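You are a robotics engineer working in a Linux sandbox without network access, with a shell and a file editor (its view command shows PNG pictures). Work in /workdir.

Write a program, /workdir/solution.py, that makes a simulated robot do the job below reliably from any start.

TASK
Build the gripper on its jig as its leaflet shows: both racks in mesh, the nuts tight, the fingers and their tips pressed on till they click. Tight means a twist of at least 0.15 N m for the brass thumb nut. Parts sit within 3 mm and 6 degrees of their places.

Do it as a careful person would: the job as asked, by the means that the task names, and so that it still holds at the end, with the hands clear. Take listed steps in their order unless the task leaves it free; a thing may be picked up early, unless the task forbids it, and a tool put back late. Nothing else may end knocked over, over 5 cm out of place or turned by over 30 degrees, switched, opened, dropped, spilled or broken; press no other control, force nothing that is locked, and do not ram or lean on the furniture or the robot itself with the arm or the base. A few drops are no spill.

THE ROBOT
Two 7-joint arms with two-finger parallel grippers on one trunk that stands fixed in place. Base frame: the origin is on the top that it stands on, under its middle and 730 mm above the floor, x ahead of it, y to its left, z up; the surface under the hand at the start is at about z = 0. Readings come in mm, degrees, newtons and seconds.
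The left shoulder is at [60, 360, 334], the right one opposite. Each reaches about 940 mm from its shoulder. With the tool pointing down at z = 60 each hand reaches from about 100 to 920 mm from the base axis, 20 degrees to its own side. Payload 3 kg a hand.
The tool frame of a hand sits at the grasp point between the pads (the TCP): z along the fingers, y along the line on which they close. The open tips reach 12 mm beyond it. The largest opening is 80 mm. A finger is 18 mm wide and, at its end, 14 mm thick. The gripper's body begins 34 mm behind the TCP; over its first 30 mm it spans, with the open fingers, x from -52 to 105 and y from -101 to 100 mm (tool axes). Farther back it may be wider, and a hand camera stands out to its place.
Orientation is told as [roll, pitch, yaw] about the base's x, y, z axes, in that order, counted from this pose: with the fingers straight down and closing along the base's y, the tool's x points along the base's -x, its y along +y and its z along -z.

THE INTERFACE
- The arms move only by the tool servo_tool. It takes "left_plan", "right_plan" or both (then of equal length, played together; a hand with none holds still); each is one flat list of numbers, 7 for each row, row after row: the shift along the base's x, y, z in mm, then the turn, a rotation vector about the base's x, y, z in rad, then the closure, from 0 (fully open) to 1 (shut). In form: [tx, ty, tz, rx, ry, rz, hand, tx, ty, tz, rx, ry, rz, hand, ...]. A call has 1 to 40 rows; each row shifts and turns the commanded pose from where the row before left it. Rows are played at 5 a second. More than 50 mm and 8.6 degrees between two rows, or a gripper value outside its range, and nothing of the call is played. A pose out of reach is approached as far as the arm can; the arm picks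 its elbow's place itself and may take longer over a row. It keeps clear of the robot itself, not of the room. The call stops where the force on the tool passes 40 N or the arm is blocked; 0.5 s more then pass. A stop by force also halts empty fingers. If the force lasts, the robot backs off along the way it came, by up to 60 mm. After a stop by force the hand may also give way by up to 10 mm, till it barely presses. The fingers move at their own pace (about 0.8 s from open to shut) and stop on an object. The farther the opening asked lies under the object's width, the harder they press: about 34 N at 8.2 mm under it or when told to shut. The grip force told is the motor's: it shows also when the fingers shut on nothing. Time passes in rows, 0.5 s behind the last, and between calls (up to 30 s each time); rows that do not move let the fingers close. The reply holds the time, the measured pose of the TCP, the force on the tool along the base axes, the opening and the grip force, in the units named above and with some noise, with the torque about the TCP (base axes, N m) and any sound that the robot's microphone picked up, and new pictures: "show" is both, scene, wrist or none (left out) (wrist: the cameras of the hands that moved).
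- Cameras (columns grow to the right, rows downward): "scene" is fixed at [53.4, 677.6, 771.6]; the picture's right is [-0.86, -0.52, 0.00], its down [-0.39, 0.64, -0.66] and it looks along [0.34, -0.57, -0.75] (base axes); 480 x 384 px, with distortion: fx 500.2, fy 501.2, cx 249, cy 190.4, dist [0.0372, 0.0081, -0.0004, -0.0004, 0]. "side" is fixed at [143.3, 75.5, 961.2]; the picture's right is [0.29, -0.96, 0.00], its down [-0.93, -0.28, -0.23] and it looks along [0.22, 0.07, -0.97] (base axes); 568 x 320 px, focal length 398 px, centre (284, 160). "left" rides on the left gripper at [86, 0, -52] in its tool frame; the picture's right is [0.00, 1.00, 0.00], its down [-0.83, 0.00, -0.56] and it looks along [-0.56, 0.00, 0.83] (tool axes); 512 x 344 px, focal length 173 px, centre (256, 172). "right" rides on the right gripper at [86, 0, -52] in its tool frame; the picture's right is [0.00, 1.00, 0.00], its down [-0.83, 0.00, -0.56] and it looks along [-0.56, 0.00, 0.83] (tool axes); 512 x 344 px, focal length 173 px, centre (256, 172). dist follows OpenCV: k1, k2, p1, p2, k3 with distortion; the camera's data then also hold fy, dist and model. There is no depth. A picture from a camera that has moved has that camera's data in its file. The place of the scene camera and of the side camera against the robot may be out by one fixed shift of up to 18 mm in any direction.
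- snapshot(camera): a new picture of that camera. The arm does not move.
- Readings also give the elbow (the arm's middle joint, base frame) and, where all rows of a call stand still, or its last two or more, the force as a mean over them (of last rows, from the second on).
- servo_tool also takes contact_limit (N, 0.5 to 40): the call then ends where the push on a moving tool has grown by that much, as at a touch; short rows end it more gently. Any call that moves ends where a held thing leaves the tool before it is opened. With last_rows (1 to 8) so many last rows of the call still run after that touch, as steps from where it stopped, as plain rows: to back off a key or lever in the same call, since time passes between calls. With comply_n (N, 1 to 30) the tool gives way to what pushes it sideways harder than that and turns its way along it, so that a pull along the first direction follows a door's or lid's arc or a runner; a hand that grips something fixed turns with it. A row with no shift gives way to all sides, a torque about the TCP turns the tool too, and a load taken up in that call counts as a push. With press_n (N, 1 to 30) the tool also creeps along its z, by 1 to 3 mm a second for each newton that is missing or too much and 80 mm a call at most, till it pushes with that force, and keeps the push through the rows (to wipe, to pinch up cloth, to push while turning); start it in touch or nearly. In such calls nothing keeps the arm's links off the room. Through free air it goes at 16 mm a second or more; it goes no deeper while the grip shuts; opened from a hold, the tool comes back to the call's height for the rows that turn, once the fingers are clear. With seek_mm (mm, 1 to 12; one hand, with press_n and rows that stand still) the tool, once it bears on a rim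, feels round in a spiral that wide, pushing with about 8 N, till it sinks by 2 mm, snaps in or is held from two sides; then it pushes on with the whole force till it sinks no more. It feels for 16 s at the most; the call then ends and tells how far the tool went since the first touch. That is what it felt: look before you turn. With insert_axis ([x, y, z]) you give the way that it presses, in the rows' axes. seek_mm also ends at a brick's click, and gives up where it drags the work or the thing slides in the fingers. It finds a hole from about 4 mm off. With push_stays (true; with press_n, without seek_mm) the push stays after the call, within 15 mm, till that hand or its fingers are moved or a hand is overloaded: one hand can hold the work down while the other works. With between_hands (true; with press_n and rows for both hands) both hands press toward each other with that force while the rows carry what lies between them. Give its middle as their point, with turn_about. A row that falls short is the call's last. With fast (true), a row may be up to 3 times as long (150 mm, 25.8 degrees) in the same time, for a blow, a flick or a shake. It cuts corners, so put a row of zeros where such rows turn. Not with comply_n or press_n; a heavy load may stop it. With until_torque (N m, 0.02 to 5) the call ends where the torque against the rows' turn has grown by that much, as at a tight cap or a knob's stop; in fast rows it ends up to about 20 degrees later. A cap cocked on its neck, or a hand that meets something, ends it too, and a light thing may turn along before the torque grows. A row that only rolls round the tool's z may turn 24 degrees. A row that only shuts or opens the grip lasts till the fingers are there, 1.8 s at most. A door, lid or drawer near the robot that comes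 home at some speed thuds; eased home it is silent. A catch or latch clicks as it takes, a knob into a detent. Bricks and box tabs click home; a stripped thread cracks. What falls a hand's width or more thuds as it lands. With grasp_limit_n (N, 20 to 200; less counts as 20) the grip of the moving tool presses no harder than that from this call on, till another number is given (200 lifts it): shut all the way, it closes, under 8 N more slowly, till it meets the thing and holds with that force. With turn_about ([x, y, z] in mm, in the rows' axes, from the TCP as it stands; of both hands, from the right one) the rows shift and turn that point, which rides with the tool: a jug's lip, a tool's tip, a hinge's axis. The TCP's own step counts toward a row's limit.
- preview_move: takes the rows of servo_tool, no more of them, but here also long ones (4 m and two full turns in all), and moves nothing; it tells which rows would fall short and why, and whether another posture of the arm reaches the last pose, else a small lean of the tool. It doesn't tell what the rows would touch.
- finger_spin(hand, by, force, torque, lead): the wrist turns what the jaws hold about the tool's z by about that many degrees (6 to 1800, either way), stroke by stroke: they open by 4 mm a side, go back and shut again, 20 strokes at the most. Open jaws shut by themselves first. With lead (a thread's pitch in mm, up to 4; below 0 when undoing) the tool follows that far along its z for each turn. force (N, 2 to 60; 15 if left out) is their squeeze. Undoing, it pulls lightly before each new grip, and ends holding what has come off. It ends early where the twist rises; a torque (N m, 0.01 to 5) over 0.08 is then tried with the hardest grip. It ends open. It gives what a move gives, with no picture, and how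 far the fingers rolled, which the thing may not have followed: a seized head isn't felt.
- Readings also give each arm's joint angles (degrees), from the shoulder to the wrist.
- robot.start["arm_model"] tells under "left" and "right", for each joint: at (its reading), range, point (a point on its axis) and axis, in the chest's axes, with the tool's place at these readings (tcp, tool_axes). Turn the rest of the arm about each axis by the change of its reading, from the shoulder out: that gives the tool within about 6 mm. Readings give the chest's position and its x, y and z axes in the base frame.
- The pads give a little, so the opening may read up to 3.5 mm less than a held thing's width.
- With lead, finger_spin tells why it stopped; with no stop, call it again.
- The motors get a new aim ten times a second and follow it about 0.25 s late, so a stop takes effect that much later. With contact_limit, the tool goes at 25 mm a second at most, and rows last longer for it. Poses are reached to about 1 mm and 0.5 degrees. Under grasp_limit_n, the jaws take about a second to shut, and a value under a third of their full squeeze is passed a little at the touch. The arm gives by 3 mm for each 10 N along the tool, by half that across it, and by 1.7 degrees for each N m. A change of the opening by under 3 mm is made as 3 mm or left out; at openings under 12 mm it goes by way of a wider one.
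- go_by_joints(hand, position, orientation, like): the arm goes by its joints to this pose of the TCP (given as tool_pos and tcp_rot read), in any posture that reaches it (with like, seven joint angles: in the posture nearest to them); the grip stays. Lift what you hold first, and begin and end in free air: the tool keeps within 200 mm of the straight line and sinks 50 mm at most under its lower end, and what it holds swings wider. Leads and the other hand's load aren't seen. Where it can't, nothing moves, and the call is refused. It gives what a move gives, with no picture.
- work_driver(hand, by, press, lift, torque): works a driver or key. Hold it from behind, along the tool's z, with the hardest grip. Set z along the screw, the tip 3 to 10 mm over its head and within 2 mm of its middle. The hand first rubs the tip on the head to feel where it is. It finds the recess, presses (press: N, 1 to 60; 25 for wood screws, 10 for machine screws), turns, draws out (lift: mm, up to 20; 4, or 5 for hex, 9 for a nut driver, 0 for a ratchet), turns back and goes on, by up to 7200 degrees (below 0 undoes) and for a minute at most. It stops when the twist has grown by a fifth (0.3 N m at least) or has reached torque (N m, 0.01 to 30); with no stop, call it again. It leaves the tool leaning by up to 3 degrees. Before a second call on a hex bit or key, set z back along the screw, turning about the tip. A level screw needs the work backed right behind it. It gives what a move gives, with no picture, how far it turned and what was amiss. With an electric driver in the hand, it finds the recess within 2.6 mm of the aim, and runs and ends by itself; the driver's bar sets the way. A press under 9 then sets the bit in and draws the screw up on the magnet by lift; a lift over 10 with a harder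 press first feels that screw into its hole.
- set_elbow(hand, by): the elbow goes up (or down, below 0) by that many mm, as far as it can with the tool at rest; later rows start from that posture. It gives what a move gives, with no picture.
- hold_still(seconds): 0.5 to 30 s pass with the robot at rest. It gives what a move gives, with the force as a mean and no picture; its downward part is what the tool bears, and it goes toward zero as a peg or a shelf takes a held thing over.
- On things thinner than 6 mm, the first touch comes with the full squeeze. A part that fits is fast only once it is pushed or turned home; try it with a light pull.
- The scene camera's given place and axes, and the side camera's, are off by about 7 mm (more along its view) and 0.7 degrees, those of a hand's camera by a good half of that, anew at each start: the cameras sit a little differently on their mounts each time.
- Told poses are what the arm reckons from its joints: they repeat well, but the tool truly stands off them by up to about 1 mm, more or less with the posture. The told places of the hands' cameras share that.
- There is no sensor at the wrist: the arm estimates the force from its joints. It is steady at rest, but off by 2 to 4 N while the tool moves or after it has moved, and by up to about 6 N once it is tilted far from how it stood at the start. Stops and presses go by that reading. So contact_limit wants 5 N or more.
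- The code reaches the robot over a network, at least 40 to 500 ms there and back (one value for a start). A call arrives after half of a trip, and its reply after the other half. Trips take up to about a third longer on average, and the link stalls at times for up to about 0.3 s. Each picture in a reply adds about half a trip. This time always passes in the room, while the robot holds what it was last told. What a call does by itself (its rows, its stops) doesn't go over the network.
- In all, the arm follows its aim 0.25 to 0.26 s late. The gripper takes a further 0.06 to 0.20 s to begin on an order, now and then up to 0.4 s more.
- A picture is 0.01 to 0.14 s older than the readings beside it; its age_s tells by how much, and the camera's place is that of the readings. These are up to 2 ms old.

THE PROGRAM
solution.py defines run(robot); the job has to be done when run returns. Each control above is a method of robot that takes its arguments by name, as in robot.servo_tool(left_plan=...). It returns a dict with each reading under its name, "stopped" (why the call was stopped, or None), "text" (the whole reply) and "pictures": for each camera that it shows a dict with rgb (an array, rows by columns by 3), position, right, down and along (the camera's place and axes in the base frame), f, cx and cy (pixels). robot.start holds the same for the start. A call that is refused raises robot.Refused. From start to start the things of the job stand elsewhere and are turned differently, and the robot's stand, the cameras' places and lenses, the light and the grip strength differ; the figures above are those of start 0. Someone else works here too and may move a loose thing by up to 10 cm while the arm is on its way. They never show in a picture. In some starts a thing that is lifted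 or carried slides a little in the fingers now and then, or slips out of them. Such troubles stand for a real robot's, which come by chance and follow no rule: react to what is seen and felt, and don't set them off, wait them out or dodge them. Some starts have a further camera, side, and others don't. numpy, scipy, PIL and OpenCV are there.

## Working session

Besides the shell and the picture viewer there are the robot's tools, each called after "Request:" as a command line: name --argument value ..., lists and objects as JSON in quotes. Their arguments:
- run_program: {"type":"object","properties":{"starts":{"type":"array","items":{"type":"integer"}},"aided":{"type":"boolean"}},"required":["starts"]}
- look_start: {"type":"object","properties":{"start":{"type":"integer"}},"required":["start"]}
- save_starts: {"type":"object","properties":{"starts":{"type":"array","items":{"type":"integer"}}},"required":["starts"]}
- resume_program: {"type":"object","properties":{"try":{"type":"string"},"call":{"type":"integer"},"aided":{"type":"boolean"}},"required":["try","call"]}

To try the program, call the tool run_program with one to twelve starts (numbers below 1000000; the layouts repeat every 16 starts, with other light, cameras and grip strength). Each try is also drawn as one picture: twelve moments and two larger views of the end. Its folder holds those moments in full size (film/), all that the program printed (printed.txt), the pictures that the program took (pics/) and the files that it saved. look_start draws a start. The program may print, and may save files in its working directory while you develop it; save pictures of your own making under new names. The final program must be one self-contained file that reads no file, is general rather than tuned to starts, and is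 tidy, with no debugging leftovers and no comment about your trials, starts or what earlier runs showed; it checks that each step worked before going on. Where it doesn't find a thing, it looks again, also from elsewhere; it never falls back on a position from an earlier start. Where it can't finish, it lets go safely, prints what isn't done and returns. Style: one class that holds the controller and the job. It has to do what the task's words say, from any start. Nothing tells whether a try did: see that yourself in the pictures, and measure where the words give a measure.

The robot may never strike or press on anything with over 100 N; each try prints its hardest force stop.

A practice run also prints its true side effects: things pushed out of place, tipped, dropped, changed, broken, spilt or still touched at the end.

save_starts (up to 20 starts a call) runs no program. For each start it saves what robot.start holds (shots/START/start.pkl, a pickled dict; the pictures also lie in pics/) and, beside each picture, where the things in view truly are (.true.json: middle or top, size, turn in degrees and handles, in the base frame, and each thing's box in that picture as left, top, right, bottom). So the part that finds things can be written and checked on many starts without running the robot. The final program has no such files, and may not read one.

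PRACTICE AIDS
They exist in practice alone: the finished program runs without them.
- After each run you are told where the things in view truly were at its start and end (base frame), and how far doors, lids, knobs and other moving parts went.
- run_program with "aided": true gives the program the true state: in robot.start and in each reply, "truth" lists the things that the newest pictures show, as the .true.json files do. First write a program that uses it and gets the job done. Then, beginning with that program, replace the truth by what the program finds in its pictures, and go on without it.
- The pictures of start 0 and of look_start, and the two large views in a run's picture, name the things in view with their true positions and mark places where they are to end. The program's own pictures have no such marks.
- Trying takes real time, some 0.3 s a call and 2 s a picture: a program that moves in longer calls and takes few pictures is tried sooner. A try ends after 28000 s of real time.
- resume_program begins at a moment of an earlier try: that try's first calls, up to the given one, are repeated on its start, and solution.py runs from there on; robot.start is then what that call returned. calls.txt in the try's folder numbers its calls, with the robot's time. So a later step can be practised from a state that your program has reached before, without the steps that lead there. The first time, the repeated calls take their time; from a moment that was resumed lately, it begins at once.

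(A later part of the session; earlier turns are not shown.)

```bash
cd /workdir/dev; cat d_arm.py d_kinds.py
```

```text
# ---------------------------------------------------------------- the arm

def make_arm(model, chest):
    axes = np.array(model['axis'], float)
    limits = np.radians(model['range'])
    return SimpleNamespace(at=np.radians(model['at']), low=limits[:, 0], high=limits[:, 1], axes=unit(axes),
                           points=np.array(model['point']) + chest,
                           tool=pose(np.array(model['tcp']) + chest, np.array(model['tool_axes']).T))


def forward(arm, joints):
    """For rows of joint angles: a point on each joint's axis, the axes, and the tool's pose."""
    chain = np.tile(np.eye(4), (len(joints), 1, 1))
    points, axes = np.zeros((2, len(joints), 7, 3))
    for i, (point, axis) in enumerate(zip(arm.points, arm.axes)):
        points[:, i], axes[:, i] = chain[:, :3, :3] @ point + chain[:, :3, 3], chain[:, :3, :3] @ axis
        angle = (joints[:, i] - arm.at[i])[:, None, None]
        cross = np.cross(np.eye(3), axis)
        link = np.tile(np.eye(4), (len(joints), 1, 1))
        link[:, :3, :3] += np.sin(angle) * cross + (1 - np.cos(angle)) * (cross @ cross)
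        link[:, :3, 3] = point - link[:, :3, :3] @ point
        chain = chain @ link
    return points, axes, chain @ arm.tool


def solve(arm, goals, joints, rounds=25):
    """Joint angles near the given ones that reach the goals, and whether they do."""
    joints, margin = np.array(joints, float), np.radians(4)
    for _ in range(rounds + 1):
        points, axes, tools = forward(arm, joints)
        twist = Rotation.from_matrix(goals[:, :3, :3] @ tools[:, :3, :3].transpose(0, 2, 1)).as_rotvec()
        error = np.c_[(goals[:, :3, 3] - tools[:, :3, 3]) / 300, twist]
        size = np.linalg.norm(error, axis=1, keepdims=True)
        if size.max() < 1e-3:
            break
        jacobian = np.concatenate([np.cross(axes, tools[:, None, :3, 3] - points) / 300, axes], axis=2)
        solver = jacobian @ np.linalg.inv(jacobian.transpose(0, 2, 1) @ jacobian + 2e-3 * np.eye(6))
        relax = -0.15 * joints * [0, 0, 1, 0, 0.3, 0, 0] * np.minimum(size * 10, 1)
        error = error * np.minimum(1, 0.5 / (size + 1e-9)) - np.einsum('nij,ni->nj', jacobian, relax)
        joints = np.clip(joints + relax + np.einsum('nij,nj->ni', solver, error), arm.low + margin, arm.high - margin)
    return joints, size[:, 0] < 0.01


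def postures(arm, goals):
    """The plain elbow-up posture for each goal, and whether it reaches it."""
    wrist = goals[:, :3, 3] - 200 * goals[:, :3, 2] - arm.points[0]
    joints = np.tile(np.radians([0, 15, 0, 120, 0, 45, 0]), (len(goals), 1))
    joints[:, 0] = np.arctan2(wrist[:, 1], wrist[:, 0]) * np.sign(arm.axes[0, 2])
    _, axes, tools = forward(arm, joints)
    twist = Rotation.from_matrix(goals[:, :3, :3] @ tools[:, :3, :3].transpose(0, 2, 1)).as_quat()
    middle = (arm.low[6] + arm.high[6]) / 2
    spin = 2 * np.arctan2(np.sum(twist[:, :3] * axes[:, 6], axis=1), twist[:, 3])
    joints[:, 6] = np.clip((spin - middle + np.pi) % (2 * np.pi) - np.pi + middle, arm.low[6], arm.high[6])
    return solve(arm, goals, joints, 40)


def line(a, b, step=40.0, degrees=8.0):
    """Evenly spaced poses from a (left out) to b."""
    change = difference(a, b)
    count = int(max(np.linalg.norm(change[:3]) / step, np.degrees(np.linalg.norm(change[3:])) / degrees) - 1e-6) + 1
    return [nudged(a, change * (i + 1) / count) for i in range(count)]


def raised(p, height):
    return shift(0, 0, height) @ p


def plan_rows(start, path, closure):
    return [float(x) for a, b in zip([start] + path, path) for x in (*difference(a, b), closure)]


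def box_surface(low, high, spacing):
    """Points all over the faces of a box."""
    axes = [np.linspace(a, b, int((b - a) / spacing + 0.999) + 1) for a, b in zip(low, high)]
    points = np.stack(np.meshgrid(*axes), axis=-1).reshape(-1, 3)
    return points[(np.isclose(points, low) | np.isclose(points, high)).any(1)]


@lru_cache(maxsize=None)
def hand_points(opening):
    """Points on the two fingers and on the rest of the hand, in tool axes."""
    finger = np.concatenate([box_surface(*corners, 5) for corners in FINGER_BOXES]) + [0, opening / 2, 0]
    return np.concatenate([finger, finger * [1, -1, 1]] + [box_surface(*corners, 5 if i == 0 else 8) for i, corners in enumerate(HAND_BOXES)])


# ---------------------------------------------------------------- the bench as a map of heights

def draw(heights, b, p, margin=0.0):
    """Raises the map to the top of the body, grown by the margin."""
    for planes, corners in b.pieces:
        corners = apply(p, corners)[:, :2]
        (i0, j0), (i1, j1) = (np.clip((end - MAP_CORNER) // CELL + more, 0, heights.shape).astype(int)
                              for end, more in ((corners.min(0) - 2 * margin, 0), (corners.max(0) + 2 * margin, 1)))
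        normals = planes[:, :3] @ p[:3, :3].T
        normals[np.abs(normals[:, 2]) < 1e-6, 2] = 1e-6
        spots = MAP_CORNER + CELL * (np.moveaxis(np.mgrid[i0:i1, j0:j1], 0, -1) + 0.5)
        level = (margin - planes[:, 3] + normals @ p[:3, 3] - spots @ normals[:, :2].T) / normals[:, 2]
        top, bottom = level[..., normals[:, 2] > 0].min(-1), level[..., normals[:, 2] < 0].max(-1)
        heights[i0:i1, j0:j1] = np.maximum(heights[i0:i1, j0:j1], np.where(top >= bottom, top, 0))


def rolled(heights):
    """How high the middle of a ball as thick as the wrist has to keep over the map."""
    across = np.hypot(*np.mgrid[-7:8, -7:8]) * 5 * CELL
    ball = np.sqrt(np.maximum(WRIST_RADIUS ** 2 - across ** 2, 0))
    coarse = grey_dilation(widened(heights, 8)[2::5, 2::5], footprint=across < WRIST_RADIUS, structure=ball)
    return np.kron(coarse, np.ones((5, 5), np.float32))


@lru_cache(maxsize=None)
def trunk_maps():
    heights = np.zeros(MAP_SIZE, np.float32)
    draw(heights, TRUNK, np.eye(4), 3)
    return heights, rolled(heights)


def make_relief(heights):
    """The map with the robot's trunk, as it is and widened, and for the wrist without the trunk, which the arm avoids."""
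    bare = np.maximum(heights, trunk_maps()[0])
    return SimpleNamespace(bare=bare, tight=widened(bare, 4), wide=widened(bare, 10), wrist=rolled(heights))


def headroom(heights, points):
    cells = np.clip((points[..., :2] - MAP_CORNER) * (1 / CELL), 0, np.array(heights.shape) - 1).astype(np.int32)
    return points[..., 2] - heights[cells[..., 0], cells[..., 1]]


def clearance(heights, tools, points):
    """For each tool pose, how high the points that ride with it keep over the map."""
    return np.concatenate([headroom(heights, points @ some[:, :3, :3].transpose(0, 2, 1) + some[:, None, :3, 3]).min(1)
                           for some in np.array_split(tools, len(tools) // 200 + 1)])


def wrist_clearance(heights, arm, joints):
    points, axes, tools = forward(arm, joints)
    axes *= np.sign(arm.axes[0, 2])
    middle, aside = points[:, 5], 75 * axes[:, 5]
    balls = [tools[:, :3, 3] - depth * tools[:, :3, 2] for depth in (150, 215)] + [middle, middle + aside]
    balls += [middle - back * axes[:, 4] + share * aside for back, share in ((70, 0.9), (140, 0.6), (210, 0.2), (290, 0))]
    return headroom(heights, np.stack(balls, axis=1)).min(1)


def strain(joints):
    """How awkward each posture is: 0 when easy, 1 or more when the arm may not get there."""
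    _, shoulder, swing, elbow, _, wrist, spin = np.degrees(joints).T
    return np.max([0 * elbow, (elbow - 150) / 19, (55 - elbow) / 30, (20 - wrist) / 42, (wrist - 120) / 50,
                   (np.abs(spin + 45) - 130) / 27, (np.abs(swing) - 30) / 50, (shoulder - 75) / 20], axis=0)


def upper_hull(values):
    """The lowest row of values, bent only downward, that lies nowhere under the given ones."""
    count = len(values)
    corners = np.r_[np.c_[np.arange(count), values], [[0, values.min() - 1], [count - 1, values.min() - 1]]]
    kept = np.union1d(ConvexHull(corners).vertices, [0, count - 1])
    kept = kept[kept < count]
    return np.interp(np.arange(count), kept, values[kept])


def crowding(relief, tools, opening, floor):
    """For each tool pose: 0 with plenty of room round the hand, more with little, inf if it would touch anything."""
    points, result = hand_points(opening), np.full(len(tools), np.inf)
    some = np.flatnonzero((tools[:, 2, 2] < -0.15) & (np.abs(tools[:, 2, 1]) < 0.3))
    some = some[(tools[some, 2, :3] @ points.T).min(1) + tools[some, 2, 3] > floor + 1.4]
    for sparse in (points[::23], points):
        some = some[clearance(relief.bare, tools[some], sparse) > 0.3]
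    result[some] = sum(0.7 * (clearance(heights, tools[some], points[::3]) < 0.3) for heights in (relief.tight, relief.wide))
    return result


def awkwardness(arm, relief, tools, lift):
    """For each tool pose: how hard the arm finds it, there and `lift` mm higher; inf if it can't get there."""
    if not len(tools):
        return np.zeros(0)
    joints, reached = postures(arm, tools)
    above, also = solve(arm, raised(tools, lift), joints, 8)
    worst, room = np.maximum(strain(joints), strain(above)), wrist_clearance(relief.wrist, arm, joints)
    costs = 1.5 * worst ** 2 + ramp(room, 25, 0) + 1.2 * (wrist_clearance(trunk_maps()[1], arm, joints) < 0)
    return np.where(reached & also & (worst < 1) & (room > 0), costs, np.inf)


def lean_of(tools):
    return np.degrees(np.arccos(np.clip(-tools[..., 2, 2], -1, 1)))


# ---------------------------------------------------------------- how each part lies, is gripped and is fitted

def resting(b, down):
    """The pose in which the body lies on the bench on its side that faces `down`."""
    planes = ConvexHull(b.hull).equations
    nearness = (planes[:, :3] @ unit(down)) / -(planes[:, :3] @ b.middle + planes[:, 3])
    p = pose(rotation=Rotation.align_vectors([-EZ], [planes[nearness.argmax(), :3]])[0].as_matrix())
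    return raised(p, -apply(p, b.hull)[:, 2].min())


def make_grips(b, sites):
    """Tool poses in the body's axes that pinch it at the sites (point, closing axis, width, demerit) and touch no more."""
    tools, widths, costs = [], [], []
    for point, axis, width, demerit in sites:
        along = EX if axis[2] else -EZ
        base = pose(point, np.array([np.cross(axis, along), axis, along]).T)
        points = hand_points(round(width + 2))
        room = np.where(points[:, 2] < -30, 2.0, 0.3)
        for angle, (x, z), flip in product(np.arange(0, 360, 7.5), ((0, 0), (0, 4.5), (0, 9), (5.5, 9), (-5.5, 9)), (0, 180)):
            tool = base @ turn(EY, angle) @ turn(EZ, flip) @ shift(-x, 0, -z)
            local = apply(tool, points)
            near = np.all((local > b.hull.min(0) - 2) & (local < b.hull.max(0) + 2), axis=1)
            if np.all(depth_outside(b, local[near]) > room[near]):
                tools.append(tool), widths.append(width), costs.append(demerit + (abs(x) * 2 + z) / 30)
    return SimpleNamespace(tools=np.array(tools), widths=np.array(widths), costs=np.array(costs))


def make_kind(name, b, colour, folds, downs, sites, entry, lean=23, lowest=0, press=0, coloured=None, shell=None):
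    """A kind of part. It looks the same after 1/folds of a turn. It is fitted over `entry` mm, held above
    `lowest` by a tool that leans by `lean` degrees at most, and is pressed home with `press` newtons."""
    grips = make_grips(b, sites)
    grips.final = (lean_of(grips.tools) < lean) & (grips.tools[:, 2, 3] > lowest)
    return SimpleNamespace(name=name, body=b, colour=colour, folds=folds, entry=entry, press=press, coloured=coloured,
                           twins=np.array([turn(EZ, 360 * i / folds) for i in range(folds)]),
                           rests=np.array([resting(shell or b, down) for down in downs]), grips=grips)


def make_steps():
    """The leaflet's steps: the part's name, its kind, the part that it sits on, and its place on that part."""
    motor = make_kind('motor', MOTOR, 'brass', 24, [-EZ, EX], [((0, 0, 34), EY, 24.9, 0), ((0, 0, 18), EY, 24, 0.5)], 6,
                      coloured=body([rod(0, 0, 12.45, 24.8, 39.3)]))
    housing = make_kind('housing', HOUSING, 'red', 2, [-EZ, EX, EY],
                        [((0, 0, z), EX, 46.6, 0) for z in (17.5, 28)] + [((0, 0, 17.5), EZ, 35, 0.5)], 64.5)
    guide = make_kind('guide', GUIDE, 'dark', 2, [-EZ, EZ, EY],
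                      [((x, 0, 8), EY, 47, abs(x) / 60) for x in (-45, -22, 22, 45)], 29.5)
    pinion = make_kind('pinion', PINION, 'brass', 10, [-EZ, EX, EZ],
                       [((0, 0, 19), apply(turn(EZ, a), EY), 14.1, 0) for a in (0, 18)], 17.5)
    rack = make_kind('rack', RACK, 'cream', 1, [-EZ, -EY, EY],
                     [((-20.35, -1.4, 24), EY, 8.15, 0), ((-20.35, -1.4, 24), EX, 12.1, 0.5)], 9.5)
    cover = make_kind('cover', COVER, 'grey', 2, [-EZ, EZ],
                      [((x, 0, 5), EY, 46.9, abs(x) / 60) for x in (-45, -22, 22, 45)], 21.7)
    nut = make_kind('nut', NUT, 'brass', 24, [-EZ, EX, EZ], [((0, 0, 12), EY, 19.7, 0), ((0, 0, 8), EY, 19.7, 0.2)],
                    9.5, lean=1, lowest=20)
    finger = make_kind('finger', FINGER, 'dark', 1, [EX, -EZ, -EX, -EY, EY],
                       [((-4.55, -15, z), EY, 18.1, 0) for z in (31, 38, 45)] + [((-4.55, -15, z), EX, 8, 1) for z in (31, 45)]
                       + [((-4, -8.7, 8), EY, 32.2, 0.6)],
                       13, lean=8, press=28)
    tip = make_kind('tip', TIP, 'orange', 2, [EX, EY, EZ, -EZ],
                    [((0, 0, 13), EY, 24.5, 0), ((0, 0, 13), EX, 14, 0.5)], 17, lean=55, press=28,
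                    shell=body([box(-7.5, 7.5, -12.5, 12.5, 0, 22)]))
    on_post, on_blade = shift(-20.35, -1.375, 18.7) @ turn(EZ, 180), shift(-4.55, -15, 44.3)
    return [('motor', motor, 'jig', shift(0, 0, 20)), ('housing', housing, 'jig', shift(0, 0, 26)),
            ('guide', guide, 'jig', shift(0, 0, 61)), ('pinion', pinion, 'motor', shift(0, 0, 45)),
            ('first rack', rack, 'guide', shift(-15.7, -13.6, 4)),
            ('second rack', rack, 'guide', turn(EZ, 180) @ shift(-15.7, -13.6, 4)),
            ('cover', cover, 'jig', shift(0, 0, 75)),
            ('first nut', nut, 'jig', shift(0, 33, 81)), ('second nut', nut, 'jig', shift(0, -33, 81)),
            ('first finger', finger, 'first rack', on_post), ('second finger', finger, 'second rack', on_post),
            ('first tip', tip, 'first finger', on_blade), ('second tip', tip, 'second finger', on_blade)]


def usable_grips(kind):
    """The ways in which a kind of part can lie, and for each which grips keep the hand off the bench."""
    rests = np.array([rest @ twin for rest in kind.rests for twin in (kind.twins[:1] if rest[2, 2] ** 2 > 0.99 else kind.twins)])
    tools = rests[:, None] @ kind.grips.tools
    lowest = (tools[..., 2, :3] @ hand_points(30).T).min(-1) + tools[..., 2, 3]
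    return rests, (lowest > 1.4) & (tools[..., 2, 2] < -0.15) & (np.abs(tools[..., 2, 1]) < 0.1)


def fit_lying(kind, start, views, windows, hiders=(), sway=0.3):
    """Fits a part that lies on the bench. Its tilt is kept, unless it fits clearly better when propped on something."""
    spin = 0.01 if kind.folds > 2 and start[2, 2] ** 2 > 0.99 else 7
    p, agreed = fit_pose(kind.body.alone, start, views, stiffness([4, 4, 0.7, 0.05, 0.05, spin]), windows, hiders, sway)
    if 0.3 < agreed < 0.75:
        propped, better = fit_pose(kind.body.alone, p, views, stiffness([4, 4, 3, 6, 6, spin]), (4, *windows), hiders, sway)
        if better > max(agreed + 0.13, 0.65):
            return propped, better
    return p, agreed


def cheapest(costs, most):
    """The indices of the lowest few finite costs."""
    order = np.argsort(costs, axis=None, kind='stable')[:most]
    return [np.unravel_index(i, costs.shape) for i in order if costs.flat[i] < np.inf]
```

```bash
cd /workdir/dev; cat e_motion.py
```

```text
# ---------------------------------------------------------------- the controller and the job

PARKED = {'left': shift(330, 640, 380) @ turn(EZ, 30) @ DOWN, 'right': shift(350, -520, 380) @ turn(EZ, -30) @ DOWN}
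SURVEY = [(430, 520, 0, 25), (430, 320, 0, 25), (430, 120, 0, 25), (430, -80, 0, 25),
          (200, -110, 0, 34), (220, 100, 0, 34), (250, 300, 0, 34), (220, 500, 20, 34)]
UNSEEN = body([box(0, 900, -800, 900, 0, 70), box(545, 900, -800, 900, 0, 140), box(600, 900, -800, 900, 0, 265)], 2000)
GAP, RELEASE = 9, 7


class Trouble(Exception):
    """A step didn't work."""


class GripperBuilder:
    """Builds the gripper on its jig, part by part."""

    def __init__(self, robot):
        self.robot, self.reading = robot, robot.start
        chest = np.array(robot.start['chest position'], float)
        self.arms = {hand: make_arm(robot.start['arm_model'][hand], chest) for hand in SIDES}
        self.lens = inverse(self.tool('left')) @ told_place(robot.start['pictures']['left'])
        self.hand, self.aim, self.closure = 'left', self.tool('left'), 0.0
        self.mounts = {}
        self.steps = make_steps()
        self.loose = [SimpleNamespace(kind=kind, body=kind.body, pose=None, studied=False) for _, kind, _, _ in self.steps]
        self.built, self.held = {}, None
        self.ground, self.mat = np.zeros(MAP_SIZE, np.float32), np.zeros(MAP_SIZE, bool)
        draw(self.ground, UNSEEN, np.eye(4), 4)

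    # ------------------------------------------------------------ readings and plain moves

    def tool(self, hand=None):
        hand = hand or self.hand
        turned = Rotation.from_euler('xyz', self.reading[hand + '_tcp_rot'], degrees=True).as_matrix()
        return pose(self.reading[hand + '_tool_pos'], turned) @ DOWN

    def opening(self):
        return self.reading[self.hand + '_gripper_width']

    def play(self, path, rest=0, **options):
        """Plays the poses as rows, then `rest` still ones. Returns why the arm stopped early, or None."""
        path = list(path) + [path[-1] if len(path) else self.aim] * rest
        for i in range(0, len(path), 40):
            rows = plan_rows(self.aim, path[i:i + 40], self.closure)
            self.reading = self.robot.servo_tool(**{self.hand + '_plan': rows}, **options)
            self.aim = path[i:i + 40][-1]
            if self.reading['stopped'] or 'press_n' in options:
                self.aim = self.tool()
                return self.reading['stopped']
        return None

    def move(self, goal, step=20):
        if self.play(line(self.aim, goal, step, step / 5), 2):
            raise Trouble('the arm was stopped on its way')

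    def settle(self, goal):
        """Brings the tool's reading onto the goal by aiming past it."""
        for _ in range(4):
            error = difference(self.tool(), goal)
            if np.linalg.norm(error[:2]) < 0.25 and np.degrees(np.linalg.norm(error[3:])) < 0.3:
                return
            self.move(nudged(self.aim, error), 10)

    def lower(self, depth, step=1.5, limit=6):
        """Goes straight down. Tells whether something was touched."""
        return depth > 0 and bool(self.play(line(self.aim, raised(self.aim, -depth), step), contact_limit=limit))

    def set_opening(self, width):
        self.closure = float(np.clip(1 - width / 80, 0, 1))
        self.play([], 2)

    def in_reach(self, path):
        path = path[::-1][::len(path) // 40 + 1][::-1]
        try:
            reply = self.robot.preview_move(**{self.hand + '_plan': plan_rows(self.aim, path, self.closure)})
        except self.robot.Refused:
            return False
        return 'fall short' not in reply['text']

    def things(self, without=None):
        """All that stands on the bench, as (body, pose)."""
        return [(t.body, t.pose) for t in [*self.built.values(), *self.loose] if t.pose is not None and t is not without]

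    def heights(self, without=None):
        heights = self.ground.copy()
        for b, p in self.things(without):
            draw(heights, b, p, 1)
        return heights

    def with_margin(self, heights):
        """An empty hand keeps over the height of the parts everywhere, since someone may have moved one."""
        return heights if self.held else np.maximum(heights, 55)

    def riders(self):
        """Points on the hand and on what it holds, in tool axes."""
        points = hand_points(round(max(self.opening(), 0 if self.held else 80 * (1 - self.closure))))
        if not self.held:
            return points
        return np.r_[points, apply(self.held.pose, np.r_[self.held.part.body.points, self.held.part.body.hull])]

    def routes(self, goal):
        """Ways to the goal, as their corners: up, across at a height that clears the bench, and down."""
        arm, start, points = self.arms[self.hand], self.aim, self.riders()
        relief = make_relief(self.with_margin(self.heights()))
        now, (end,) = np.radians(self.reading[self.hand + '_joint angles']), postures(arm, goal[None])[0]
        count = int(max(np.abs(end - now).max() / 0.1, np.linalg.norm(goal[:3, 3] - start[:3, 3]) / 12)) + 2
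        shares = np.linspace(0, 1, count)[:, None]
        seeds = now + shares * (end - now)
        arc = forward(arm, seeds)[2]
        first, last = difference(arc[0], start), difference(arc[-1], goal)
        arc = np.array([nudged(p, (1 - s) * first + s * last) for p, s in zip(arc, shares)])
        chord = start[:3, 3] + shares * (goal[:3, 3] - start[:3, 3])
        for bow, bulge in ((0, 0), (1, 0), (1, 70), (0, 150)):
            swing = arc.copy()
            swing[:, :2, 3] = chord[:, :2] + bow * (arc[:, :2, 3] - chord[:, :2])
            swing[:, 0, 3] += bulge * 4 * shares[:, 0] * (1 - shares[:, 0])
            swing[:, 2, 3] = chord[:, 2]
            joints, reached = solve(arm, swing, seeds, 12)
            room = np.minimum(clearance(relief.wide, swing, points) - 14, wrist_clearance(relief.wrist, arm, joints) - 10)
            swing[:, 2, 3] = upper_hull(chord[:, 2] - np.minimum(room, 0))
            joints, reached = solve(arm, swing, joints, 12)
            if reached[1:].all() and swing[:, 2, 3].max() < 480 and joints[:, 3].max() < max(np.radians(170), now[3] + 0.02):
                yield [swing[0], *swing[::-1][:-1:3][::-1], goal]

    def travel(self, goal, onward=()):
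        """Goes to the goal clear of all on the bench, if it and the poses onward are in reach. Tells whether it went."""
        for corners in self.routes(goal):
            if self.in_reach([*corners, *onward]):
                steps = [(20, 6)] + [(40, 8)] * (len(corners) - 2) + [(15, 4)]
                if self.play([p for a, b, step in zip([self.aim] + corners, corners, steps) for p in line(a, b, *step)], 2):
                    raise Trouble('the arm was stopped on its way')
                return True
        return False

    def use(self, hand):
        """Parks the hand at work if it is another, and makes sure that the new one's camera is known."""
        if hand != self.hand:
            self.park()
            self.hand, self.aim, self.closure = hand, self.tool(hand), 0.0
        if hand not in self.mounts and self.built:
            self.calibrate()

    def park(self):
        if not self.travel(PARKED[self.hand]):
            raise Trouble('no way to park the %s arm' % self.hand)

    # ------------------------------------------------------------ looking

    def look(self):
        picture = self.robot.snapshot(camera=self.hand)['pictures'][self.hand]
        view = make_view(picture, self.mounts.get(self.hand, np.eye(4)), self.tool(), self.opening())
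        if self.held:
            view.hiders.append((self.held.part.body, view.tool @ self.held.pose))
        return view

    def vantages(self, hand, relief, point, bearing, slant, distance):
        """Tool poses, best first, from which the camera sees the point at about that bearing, slant and distance."""
        tools, costs = [], []
        for yaw, lean, farther, off in product(range(0, 360, 20), (-20, 0, 20, 40), (0, 45, 100), (0, -25, 25)):
            ray = apply(turn(EZ, bearing + off) @ turn(EY, slant), -EZ)
            turned = turn(EZ, bearing + yaw) @ turn(EY, lean) @ DOWN
            right, down, along = ray @ (turned @ self.lens)[:3, :3]
            if abs(right) < 0.8 * along and -0.7 * along < down < (0.4 - abs(right)) * along:
                tools.append(pose(point - (distance + farther) * ray - apply(turned, self.lens[:3, 3]), turned[:3, :3]))
                costs.append(farther / 60 + abs(off) / 50 + abs(lean) / 60 + abs(right) + 0.5 * max(-down - 0.2, 0))
        tools = np.array(tools)
        costs = np.array(costs) + crowding(relief, raised(tools, -15), 80, 15) * 2
        tools, costs = tools[costs < np.inf], costs[costs < np.inf]
        costs += awkwardness(self.arms[hand], relief, tools, 0)
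        return [tools[i] for i in np.argsort(costs)[:4] if costs[i] < np.inf]

    def look_at(self, point, wishes):
        """Pictures of the point from each (bearing, slant, distance) that the arm can get to, one by one."""
        relief = make_relief(self.heights())
        self.closure = 0.0
        for wish in wishes:
            if any(self.travel(tool) for tool in self.vantages(self.hand, relief, point, *wish)):
                yield self.look()

    def assembly(self):
        return [(t.body, inverse(self.built['jig'].pose) @ t.pose) for t in self.built.values()]

    def move_assembly(self, jig):
        change = jig @ inverse(self.built['jig'].pose)
        for thing in self.built.values():
            thing.pose = change @ thing.pose

    def calibrate(self):
        """Finds how the camera truly sits on the hand, from pictures of the jig taken all round it."""
        jig = self.built['jig'].pose
        wishes = [(180, 10, 210), (250, 40, 170), (310, 25, 150), (180, 45, 150), (110, 40, 170), (50, 25, 150)]
        views = list(self.look_at(apply(jig, (0, 0, 40)), wishes))
        fits = [fit_mount(self.assembly(), jig, views, shift(0, 0, z)) for z in (0, -10, 10) if len(views) > 2]
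        jig, mount, agreed = max(fits, key=lambda fit: fit[2], default=(None, None, 0))
        if agreed < 0.4:
            raise Trouble("the %s hand's pictures don't show the jig as expected" % self.hand)
        self.mounts[self.hand] = mount
        self.move_assembly(jig)

    def sweep(self, offset, height):
        """Pictures of the whole bench from above."""
        views = []
        self.closure = 0.95
        for x, y, yaw, lean in SURVEY:
            turned = turn(EZ, yaw) @ turn(EY, lean) @ DOWN
            eye = np.array([x + offset[0], y + offset[1], height])
            if self.travel(pose(eye - apply(turned, self.lens[:3, 3]), turned[:3, :3])):
                views.append(self.look())
        return views

    def survey(self):
        """Finds the jig, the leaflet's stand and the parts, and maps the bench."""
        self.hand, self.aim = 'right', self.tool('right')
        self.use('left')
        views = []
        for offset, height in (((0, 0), 280), ((-30, 70), 330)):
            views += self.sweep(offset, height)
            if not self.built:
                self.find_jig(views)
            if self.built:
                self.use('left')
                for view in views:
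                    view.camera = view.told @ self.mounts['left']
                volume = self.bench_volume(views)
                self.find_parts(volume, views)
                if all(part.pose is not None for part in self.loose):
                    break
        if not self.built:
            raise Trouble("the jig wasn't found")
        self.map_bench(volume, views)

    def find_jig(self, views):
        places = search(make_volume(views, (150, -300), (600, 600)), make_template(JIG, np.eye(4)), 'any', 180, 3)
        fits = [(score, *fit_pose(JIG.alone, p, views, stiffness([8, 8, 1, 0.3, 0.3, 5]), sway=2)) for score, p in places]
        score, p, _ = max(fits, key=lambda fit: fit[0] + fit[2], default=(0, None, 0))
        if score > 0.7:
            self.built['jig'] = SimpleNamespace(body=JIG, pose=p)

    def bench_volume(self, views):
        x, y = self.built['jig'].pose[:2, 3]
        return make_volume(views, (0, max(y - 450, -780)), (x + 230, min(y + 370, 940)))

    def find_parts(self, volume, views, fallen=False):
        """Gives a place to the loose parts that have none, where the pictures show one of their kind."""
        found, jig = [], self.built['jig'].pose[:3, 3]
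        for kind in {part.kind.name: part.kind for part in self.loose if part.pose is None}.values():
            rests = list(kind.rests if fallen else kind.rests[:1])
            for rest in rests + [raised(rests[0], BLOCK_HEIGHT)] * (kind.name == 'cover'):
                span = 360 / kind.folds if rest[2, 2] ** 2 > 0.99 else 360
                for score, place in search(volume, make_template(kind.body, rest, kind.coloured), kind.colour, span, 5):
                    p, agreed = fit_lying(kind, place @ rest, views, (2.5, 2, 1.5), sway=1)
                    if agreed > 0.4 and score + agreed > 1.05 and p[1, 3] > jig[1] - 345:
                        found.append((score + agreed, kind, p))
        for _, kind, p in sorted(found, key=lambda one: -one[0]):
            part = next((part for part in self.loose if part.kind is kind and part.pose is None), None)
            points = apply(p, kind.body.points)
            if part and all(np.mean(depth_outside(b, apply(inverse(q), points)) < 3) < 0.3 for b, q in self.things()):
                part.pose, part.studied = p, False

    def map_bench(self, volume, views):
        """Replaces the cautious first map by what was seen. The neighbour's side is left well alone."""
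        stand = find_leaflet(volume, views)
        if stand is None:
            raise Trouble("the leaflet's stand wasn't found")
        self.ground[:] = 0
        draw(self.ground, LEAFLET, stand, 1.5)
        beside = shift(*self.built['jig'].pose[:2, 3], 0)
        draw(self.ground, NEIGHBOUR, beside)
        first = np.round((volume.corner - MAP_CORNER) / CELL).astype(int)
        piece = tuple(slice(i, i + n) for i, n in zip(first, volume.spots.shape))
        known = make_relief(self.heights()).bare[piece]
        self.ground[piece] = np.maximum(self.ground[piece], strange_heights(volume, known))
        self.mat[piece] = ((volume.filled[0] < 0.5) | (widened(known, 8) > 0)) & (volume.spots[..., 1] > beside[1, 3] - 280)

    def find_again(self, point):
        """Looks for the parts without a place: first round the point, then all over the bench."""
        views = list(self.look_at(point, [(180, 5, 260), (270, 30, 250), (90, 30, 250), (180, 35, 230)]))
        for everywhere in (False, True):
            if everywhere:
                self.use('left')
                views = self.sweep((0, 0), 280)
            volume = self.bench_volume(views)
            self.find_parts(volume, views, fallen=True)
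            if all(part.pose is not None for part in self.loose):
                return
```

```bash
cd /workdir/dev; cat f_job.py x_debug.py
```

```text
    # ------------------------------------------------------------ planning

    def efforts(self, grips, places, chosen, gap, relief, floor=0):
        """What it costs to hold a part at the places by the chosen grips, as an array [hand, place, grip]."""
        tools = (places[:, None] @ grips.tools[chosen]).reshape(-1, 4, 4)
        openings = np.tile(np.round(grips.widths[chosen] + gap), len(places))
        costs = np.tile(grips.costs[chosen], len(places)) / 2 + (lean_of(tools) / 60) ** 2
        for opening in np.unique(openings):
            costs[openings == opening] += crowding(relief, tools[openings == opening], int(opening), floor)
        result = np.full((2, len(places), len(chosen)), np.inf)
        for row, (hand, side) in zip(result, SIDES.items()):
            own = np.where(side * tools[:, 1, 3] > -340, costs, np.inf)
            own[own < np.inf] += awkwardness(self.arms[hand], relief, tools[own < np.inf], 50)
            row[:, chosen] = own.reshape(len(places), -1)
        return result

    def free_spots(self, part):
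        """Roomy places on the mat, well apart, where the part could be set down."""
        room = CELL * cv2.distanceTransform(np.uint8(self.mat & (make_relief(self.heights(part)).bare == 0)), cv2.DIST_L2, 3)
        spots = MAP_CORNER + CELL * (np.moveaxis(np.indices(MAP_SIZE), 0, -1) + 0.5)
        away = np.linalg.norm(spots - self.built['jig'].pose[:2, 3] + [80, 0], axis=2)
        merit = np.where(room > part.body.radius + 10, np.minimum(room, 90) - away / 8, -np.inf)
        found = []
        while len(found) < 7 and merit.max() > -np.inf:
            found.append(spots[np.unravel_index(merit.argmax(), MAP_SIZE)])
            merit[np.linalg.norm(spots - found[-1], axis=2) < 80] = -np.inf
        return found

    def plans(self, part, goal):
        """Ways to take the part, best first: straight to its goal, or else to a spot where a better grip is possible."""
        kind, grips, relief = part.kind, part.kind.grips, make_relief(self.heights(part))
        change = np.array([0.7 * (hand != self.hand) for hand in SIDES])[:, None, None]
        fitting = self.efforts(grips, goal @ kind.twins, grips.final, RELEASE, relief)
        wanted = np.isfinite(fitting).any((0, 1))
        floor = part.pose[2, 3] * (part.pose[2, 2] > 0.99)
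        total = self.efforts(grips, part.pose @ kind.twins, wanted, GAP, relief, floor) + change + fitting.min(1, keepdims=True)
        for hand, twin, grip in cheapest(total, 5):
            twins = kind.twins[[i for i, in cheapest(fitting[hand, :, grip], 3)]]
            yield SimpleNamespace(hand=list(SIDES)[hand], twin=kind.twins[twin], grip=grip, twins=twins, spot=None)
        taking = self.efforts(grips, part.pose @ kind.twins, np.ones_like(wanted), GAP, relief, floor) + change
        rests, holds = usable_grips(kind)
        onward = fitting.min(1, keepdims=True)
        for _ in range(3):
            fit_for = (holds & np.isfinite(onward).any((0, 1))).any(1)
            shared = holds & np.isfinite(taking).any((0, 1)) & fit_for[:, None]
            if shared.any():
                yield from self.detours(part, rests[shared.any(1)], shared.any(0), taking, onward, relief)
            onward = np.where(holds[fit_for].any(0), 0, np.inf)[None, None]

    def detours(self, part, rests, shared, taking, onward, relief):
        """Plans that set the part down in one of the rests, judged also by the grip that could follow there."""
        kind, grips = part.kind, part.kind.grips
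        places = np.array([shift(*spot, 0) @ turn(EZ, a) @ rest @ shift(*-part.body.middle[:2], 0)
                           for spot in self.free_spots(part) for a in range(0, 360, 30) for rest in rests[:3]])
        if not len(places):
            return
        first = taking.min(1, keepdims=True)
        chosen = np.isin(np.arange(len(shared)), cheapest(np.where(shared, first.min((0, 1)), np.inf), 24))
        total = first + self.efforts(grips, places, chosen, RELEASE, relief)
        found = []
        for place, in cheapest(total.min((0, 2)), 24):
            (hand, grip), = cheapest(total[:, place], 1)
            twins = kind.twins[::kind.folds // 6 or 1]
            then = self.efforts(grips, places[place] @ twins, np.isfinite(onward).any((0, 1)), GAP, relief) + onward
            then[1 - hand] += 0.7
            found.append((total[hand, place, grip] + then.min(), hand, place, grip))
        for cost, hand, place, grip in sorted(found)[:4]:
            if cost < np.inf:
                yield SimpleNamespace(hand=list(SIDES)[hand], twin=kind.twins[taking[hand, :, grip].argmin()], grip=grip,
                                      spot=places[place])

    # ------------------------------------------------------------ taking and setting down

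    def approach(self, tool, height):
        """Goes to `height` over the tool pose by way of a second viewpoint. Returns both pictures, or None."""
        wide, low = make_relief(self.with_margin(self.heights())).wide, raised(tool, height)
        for x, y in ((-50, 20), (0, 50), (0, -50), (0, 0)):
            aside = shift(*(tool[:2, :2] @ (x, y)), 35) @ low
            aside = raised(aside, max(0, 14 - clearance(wide, aside[None], self.riders())[0]))
            if aside[2, 3] < low[2, 3] + (120 if x or y else 300) and self.travel(aside, [low, tool]):
                views = [self.look()]
                self.check_loose(views[0], tool[:3, 3])
                return views + [self.look()] if self.travel(low) else None
        return None

    def check_loose(self, view, point):
        """Raises Trouble if a loose part near the point is no longer where it was."""
        for part in self.loose:
            if part.pose is not None and np.linalg.norm(part.pose[:2, 3] - point[:2]) < 200:
                hiders = self.things(part) + [(TRUNK, np.eye(4))]
                shown = len(visible_edges(part.body, part.pose, view, hiders + [(part.body, part.pose)])[0])
                if shown > 0.35 * len(part.body.points):
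                    pull = stiffness([2, 2, 1, 1, 1, 4])
                    if fit_pose(part.body.alone, part.pose, [view], pull, (4, 3, 2), hiders)[1] < 0.3:
                        part.pose = None
                        raise Trouble('a %s is not where it was' % part.kind.name)

    def refit(self, part, views):
        """Fits a loose part's pose anew. Raises Trouble if it isn't there."""
        part.pose, agreed = fit_lying(part.kind, part.pose, views, (6, 4, 3, 2, 1.5, 1.5), self.things(part))
        if agreed < 0.45:
            part.pose = None
            raise Trouble('a %s is not where it was' % part.kind.name)

    def study(self, part):
        """Looks closely at what the survey can't tell: how a pinion's teeth stand, which way a tip's socket faces."""
        middle, relief = apply(part.pose, part.body.middle), make_relief(self.heights())
        hands = [hand for hand in (self.hand, *SIDES) if self.vantages(hand, relief, middle, 0, 0, 130)]
        self.use(hands[0] if hands else self.hand)
        views = list(self.look_at(middle, [(0, 0, 130)]))
        if part.kind.name == 'pinion':
            self.refit(part, views)
            part.pose = part.pose @ turn(EZ, tooth_turn(views, part.pose))
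        else:
            self.find_socket(part, middle, views)
        part.studied = True

    def find_socket(self, part, middle, views):
        """Turns a lying tip's pose so that its socket is on the side that looks hollow."""
        guesses = [shift(*middle) @ turn(EZ, a) @ shift(*-middle) @ part.pose for a in (0, 90, 180, 270)]
        hiders = self.things(part)
        fits = [fit_lying(part.kind, p, views, (5, 3, 2, 1.5), hiders) for p in guesses]
        if max(agreed for _, agreed in fits) < 0.45:
            part.pose = None
            raise Trouble('a tip is not where it was')
        fits.sort(key=lambda fit: -fit[1])
        doubts = []
        for p, agreed in fits:
            bearing = np.degrees(np.arctan2(-p[1, 2], -p[0, 2]))
            shades = [face_shade(view, fit_lying(part.kind, p, [view], (3, 2, 1.5), hiders)[0], hiders)
                      for view in self.look_at(middle, [(bearing, 48, 120)])]
            doubts.append(next((shade for shade in shades if shade), 0.75 + fits[0][1] - agreed))
            if doubts[-1] < 0.62:
                break
        part.pose = fits[int(np.argmin(doubts))][0]

    def take(self, part, plan):
        """Grips the part and lifts it. False if the arm can't get there."""
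        grip, width = part.kind.grips.tools[plan.grip], part.kind.grips.widths[plan.grip]
        self.use(plan.hand)
        self.closure = 1 - (width + GAP) / 80
        views = self.approach(part.pose @ plan.twin @ grip, 30)
        if not views:
            return False
        self.refit(part, views)
        tool = part.pose @ plan.twin @ grip
        if np.linalg.norm(difference(raised(tool, 30), self.tool()) * [1, 1, 1, 40, 40, 40]) > 9:
            raise Trouble('the %s lies otherwise than thought' % part.kind.name)
        self.move(raised(tool, 30))
        self.settle(raised(tool, 30))
        if self.lower(24, 4, 8) or self.lower(self.tool()[2, 3] - tool[2, 3]):
            self.move(raised(self.aim, 1.5))
            if self.tool()[2, 3] > tool[2, 3] + 4:
                raise Trouble('the fingers met something over the %s' % part.kind.name)
        slip = difference(np.eye(4), inverse(self.tool()) @ tool) * [1, 0, 1, 0, 1, 0]
        self.set_opening(0)
        if not -4.5 < self.opening() - width < 2.5:
            self.set_opening(width + GAP)
            raise Trouble("the %s wasn't gripped well" % part.kind.name)
        self.held = SimpleNamespace(part=part, pose=nudged(np.eye(4), slip) @ inverse(grip), width=width,
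                                    source=part.pose @ plan.twin)
        part.pose = None
        self.move(raised(self.aim, 15), 5)
        return True

    def refit_held(self, views):
        """Fits the held part's pose in the hand anew."""
        riding = [SimpleNamespace(**{**vars(view), 'camera': inverse(view.tool) @ view.camera,
                                     'hiders': [(b, inverse(view.tool) @ p) for b, p in view.hiders[:-1]]}) for view in views]
        group = [(self.held.part.body, self.held.pose)]
        change, agreed = fit_pose(group, np.eye(4), riding, stiffness([0.4, 0.3, 0.3, 0.5, 0.7, 0.5]), (3, 2, 1.5, 1.5), sway=0.02)
        self.held.pose = change @ self.held.pose
        return agreed

    def release(self):
        """Lets go of the held part where it is, and lifts the hand off it."""
        held, self.held = self.held, None
        held.part.pose = self.tool() @ held.pose
        self.set_opening(held.width + RELEASE)
        self.move(raised(self.aim, 30), 10)

    def set_down(self, place):
        """Sets the held part down on the bench. False if the arm can't get there."""
        part, tool = self.held.part, place @ inverse(self.held.pose)
        if not self.travel(raised(tool, 12), [tool]):
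            return False
        if self.lower(16, 1.2, 5):
            self.move(raised(self.aim, 0.5))
        self.release()
        part.pose = shift(*(part.pose - place)[:2, 3], 0) @ place
        return True

    # ------------------------------------------------------------ fitting

    def refit_assembly(self, views, seat):
        """Fits all that is built as one, and then the seat of the next part by itself."""
        jig = self.built['jig']
        self.move_assembly(fit_pose(self.assembly(), jig.pose, views, stiffness([1.5, 1.5, 1.5, 0.3, 0.3, 0.5]), (3, 2, 1.5))[0])
        if seat is not jig:
            pull = stiffness([0.5, 0.5, 0.1, 0.1, 0.1, 1e-2 if seat.kind.folds > 2 else 0.5])
            seat.pose, _ = fit_pose(seat.body.alone, seat.pose, views, pull, (2, 1.5, 1.5), self.things(seat), 0.15)

    def tool_over(self, place, height):
        return place @ shift(0, 0, height) @ inverse(self.held.pose)

    def height_over(self, place):
        return (inverse(place) @ self.tool() @ self.held.pose)[2, 3]

    def sink(self, place, height, step):
        """Lowers the held part along its seat's axis to that height. Tells whether it touched before."""
        goal = shift(*place[:3, 2] * min(height - self.height_over(place), -0.1)) @ self.aim
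        return bool(self.play(line(self.aim, goal, step), contact_limit=6))

    def push(self, place, force, **options):
        self.play([], 10, press_n=force, insert_axis=(-place[:3, 2]).tolist(), **options)

    def line_up(self, seat, offset, views):
        """Brings the held part just over its place, going by the pictures. Returns that place."""
        entry = self.held.part.kind.entry
        self.refit_assembly(views, seat)
        self.move(self.tool_over(seat.pose @ offset, entry + 5), 10)
        views = [views[0], self.look()]
        self.refit_held(views)
        self.refit_assembly(views, seat)
        self.settle(self.tool_over(seat.pose @ offset, entry + 5))
        return seat.pose @ offset

    def insert(self, place):
        """Lets the held part down into its place, feeling for the way in where it catches."""
        kind = self.held.part.kind
        if kind.name == 'nut':
            return self.screw_on(place)
        for _ in range(3):
            if not self.sink(place, kind.entry - 3, 1.2) and not self.sink(place, 3, 2.5):
                self.sink(place, -3, 1.2)
            if self.height_over(place) < (kind.entry - 5 if kind.press else 1.8):
                break
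            self.push(place, 10, seek_mm=3)
        if kind.press:
            self.push(place, kind.press)

    def screw_on(self, place):
        self.sink(place, 3, 1.2)
        for _ in range(4):
            self.reading = self.robot.finger_spin(hand=self.hand, by=1800, force=15, torque=0.25, lead=1)
            self.aim = self.tool()
            if self.reading['stopped']:
                break

    def fit(self, name, seat, offset, twins):
        """Fits the held part on its seat and lets go. False if the arm can't get there."""
        part = self.held.part
        for twin in twins:
            views = self.approach(self.tool_over(seat.pose @ offset @ twin, 0), part.kind.entry + 20)
            if views:
                self.insert(self.line_up(seat, offset @ twin, views))
                self.release()
                part.pose = seat.pose @ offset
                self.confirm(part)
                self.built[name] = self.loose.pop([other is part for other in self.loose].index(True))
                return True
        return False

    def confirm(self, part):
        """Looks whether a part that was just let go sits in its place."""
        goal, views = part.pose, [self.look()]
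        part.pose, agreed = fit_pose(part.body.alone, goal, views, stiffness([1, 1, 0.3, 0.5, 0.5, 1e-2 if part.kind.folds > 2 else 2]),
                                     (3, 2, 1.5, 1.5), self.things(part))

    def do_step(self, name, kind, seat, offset):
        for _ in range(10):
            try:
                part = next((part for part in self.loose if part.kind is kind and part.pose is not None), None)
                if part is None:
                    raise Trouble('no %s was found' % kind.name)
                if kind.name in ('pinion', 'tip') and not part.studied:
                    self.study(part)
                plan = next((plan for plan in self.plans(part, seat.pose @ offset) if self.take(part, plan)), None)
                if plan is None:
                    raise Trouble('no way to take the %s' % kind.name)
                if plan.spot is None and self.fit(name, seat, offset, plan.twins):
                    return
                if plan.spot is None or not self.set_down(plan.spot):
                    raise Trouble('no way on with the %s' % kind.name)
            except Trouble as trouble:
                print(name, trouble)
                raise

    def build(self):
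        self.survey()
        for name, kind, seat, offset in self.steps:
            self.do_step(name, kind, self.built[seat], offset)
        self.park()


def run(robot):
    GripperBuilder(robot).build()


# ================= DEBUG (development only)
import pickle, time, traceback
np.set_printoptions(precision=2, suppress=True, linewidth=200)
LOG = open('log.txt', 'w')
CENTRE = {'motor': ('gear motor', (0, 0, 31.5)), 'housing': ('motor housing', (0, 0, 17.5)), 'guide': ('rack guide', (0, 0, 7)), 'pinion': ('brass pinion', (0, 0, 12)), 'cover': ('slotted cover', (0, 0, 3)), 'rack': ('toothed rack', (0, 0, 16)), 'nut': ('brass thumb nut', (0, 0, 8)), 'finger': ('gripper finger', (0, -8.8, 31)), 'tip': ('rubber fingertip', (0, 0, 11))}
def log(*a): print(*a, file=LOG, flush=True)
def d6(d): return np.r_[d[:3], np.degrees(d[3:])]
class Spy:
    def __init__(s, robot): s.r, s.start, s.Refused, s.n, s.truth, s.B = robot, robot.start, robot.Refused, 0, None, None
    def __getattr__(s, name):
        def call(**k):
            s.n += 1
            r = getattr(s.r, name)(**k)
            if r.get('truth'): s.truth = r['truth']
            opts = {a: (np.round(b, 2).tolist() if isinstance(b, list) else b) for a, b in k.items() if 'plan' not in a}
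            extra = [l for l in r['text'].split('\n') if l and not l.startswith(('left_', 'right_', 'chest', 'clock', 'Pictures', 'pictures', 'left joints', 'right joints', 'stops so far'))]
            if name == 'preview_move':
                if 'fall short' in r['text']: log(f'   #{s.n} preview', r['text'][:260].replace('\n', ' '))
            elif name != 'snapshot' and (set(opts) - {'contact_limit'} or extra):
                h = s.B.hand
                log(f'   #{s.n} {name}', {a: b for a, b in opts.items() if a != 'insert_axis'}, 'z', r[h + '_tool_pos'][2], 'F', r[h + '_ft_force'], 'w', r[h + '_gripper_width'], '|', ' '.join(extra).split('; the commanded')[0].replace('the force on the tool changed by as much as was asked', 'touch')[:300])
            return r
        return call
G = GripperBuilder
def wrap(name, after):
    f = getattr(G, name)
    def g(self, *a, **k):
        before = {'held': self.held.pose.copy() if self.held else None, 'jig': self.built['jig'].pose.copy() if self.built else None, 'p': [getattr(x, 'pose', None) for x in a if isinstance(x, SimpleNamespace)]}
        r = f(self, *a, **k); after(self, r, before, *a, **k); return r
    setattr(G, name, g)
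def vs_truth(B, kind, p):
    T = [t for t in B.robot.truth or [] if t['name'] == CENTRE[kind.name][0]]
    if not T or p is None: return ''
    c = apply(p, CENTRE[kind.name][1]); t = min(T, key=lambda t: np.linalg.norm(c - t['centre']))
    return f"est-true {c - t['centre']} yaw {np.degrees(np.arctan2(p[1, 0], p[0, 0])):.1f}/{t['yaw']} tilt {np.degrees(np.arccos(p[2, 2].clip(-1, 1))):.1f}/{t['tilt']}"
NV = [0]
def dump(B, v, *_):
    v.n = NV[0]; NV[0] += 1
    pickle.dump({'rgb': v.rgb, 'told': v.told, 'camera': v.camera, 'tool': v.tool, 'f': v.f, 'centre': v.centre, 'opening': B.opening(), 'truth': B.robot.truth, 'hand': B.hand,
                 'things': [(getattr(getattr(t, 'kind', None), 'name', 'jig'), t.pose, t in B.built.values() if False else any(t is u for u in B.built.values())) for t in [*B.built.values(), *B.loose] if t.pose is not None],
                 'held': (B.held.part.kind.name, B.held.pose) if B.held else None}, open(f'view_{v.n:03d}.pkl', 'wb'))
wrap('look', dump)
_fit_pose = fit_pose
LAST = [0]
def fit_pose(*a, **k):
    r = _fit_pose(*a, **k); LAST[0] = round(float(r[1]), 2); return r
wrap('calibrate', lambda B, r, b: log('calibrate', B.hand, d6(difference(np.eye(4), B.mounts[B.hand])), 'jig', d6(difference(turn(EZ, 90), B.built['jig'].pose))))
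wrap('survey', lambda B, r, b: log('survey missing', [p.kind.name for p in B.loose if p.pose is None], f'#{B.robot.n}'))
wrap('refit', lambda B, r, b, part, views: log('  refit', part.kind.name, f'v{views[-1].n}', d6(difference(b['p'][0], part.pose)), LAST[0], vs_truth(B, part.kind, part.pose)))
wrap('study', lambda B, r, b, part: log('  study', part.kind.name, f'v{NV[0] - 1}', vs_truth(B, part.kind, part.pose)))
wrap('take', lambda B, r, b, part, plan: log('  take', r, plan.hand, 'lean', lean_of(B.tool()).round(), 'w', B.opening(), 'spot', None if plan.spot is None else plan.spot[:2, 3].round(), f'#{B.robot.n}'))
wrap('refit_held', lambda B, r, b, views: log('  held', f'v{views[-1].n}', d6(difference(b['held'], B.held.pose)), LAST[0], vs_truth(B, B.held.part.kind, views[-1].tool @ B.held.pose)))
wrap('refit_assembly', lambda B, r, b, views, seat: log('  assembly', d6(difference(b['jig'], B.built['jig'].pose)), 'seat', d6(difference(B.built['jig'].pose @ inverse(b['jig']) @ b['p'][0], seat.pose))[[0, 1, 5]], LAST[0]))
wrap('sink', lambda B, r, b, place, *a: log('    sink', a, r, 'at', d6(difference(np.eye(4), inverse(place) @ B.tool() @ B.held.pose))))
wrap('push', lambda B, r, b, place, *a, **k: log('    push', a, 'at', d6(difference(np.eye(4), inverse(place) @ B.tool() @ B.held.pose))))
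wrap('confirm', lambda B, r, b, part: log('  confirm', f'v{NV[0] - 1}', d6(difference(b['p'][0], part.pose)), LAST[0], vs_truth(B, part.kind, part.pose)))
wrap('do_step', lambda B, r, b, name, *a: log('DONE', name, f"#{B.robot.n} t={B.reading['clock']} cpu={time.process_time():.0f}"))
_shade = face_shade
def face_shade(*a):
    r = _shade(*a); log('    shade', r); return r
def run(robot):
    spy = Spy(robot); spy.B = B = G(spy)
    try: B.build()
    except Exception: log(traceback.format_exc()); print(traceback.format_exc()[-500:])
```

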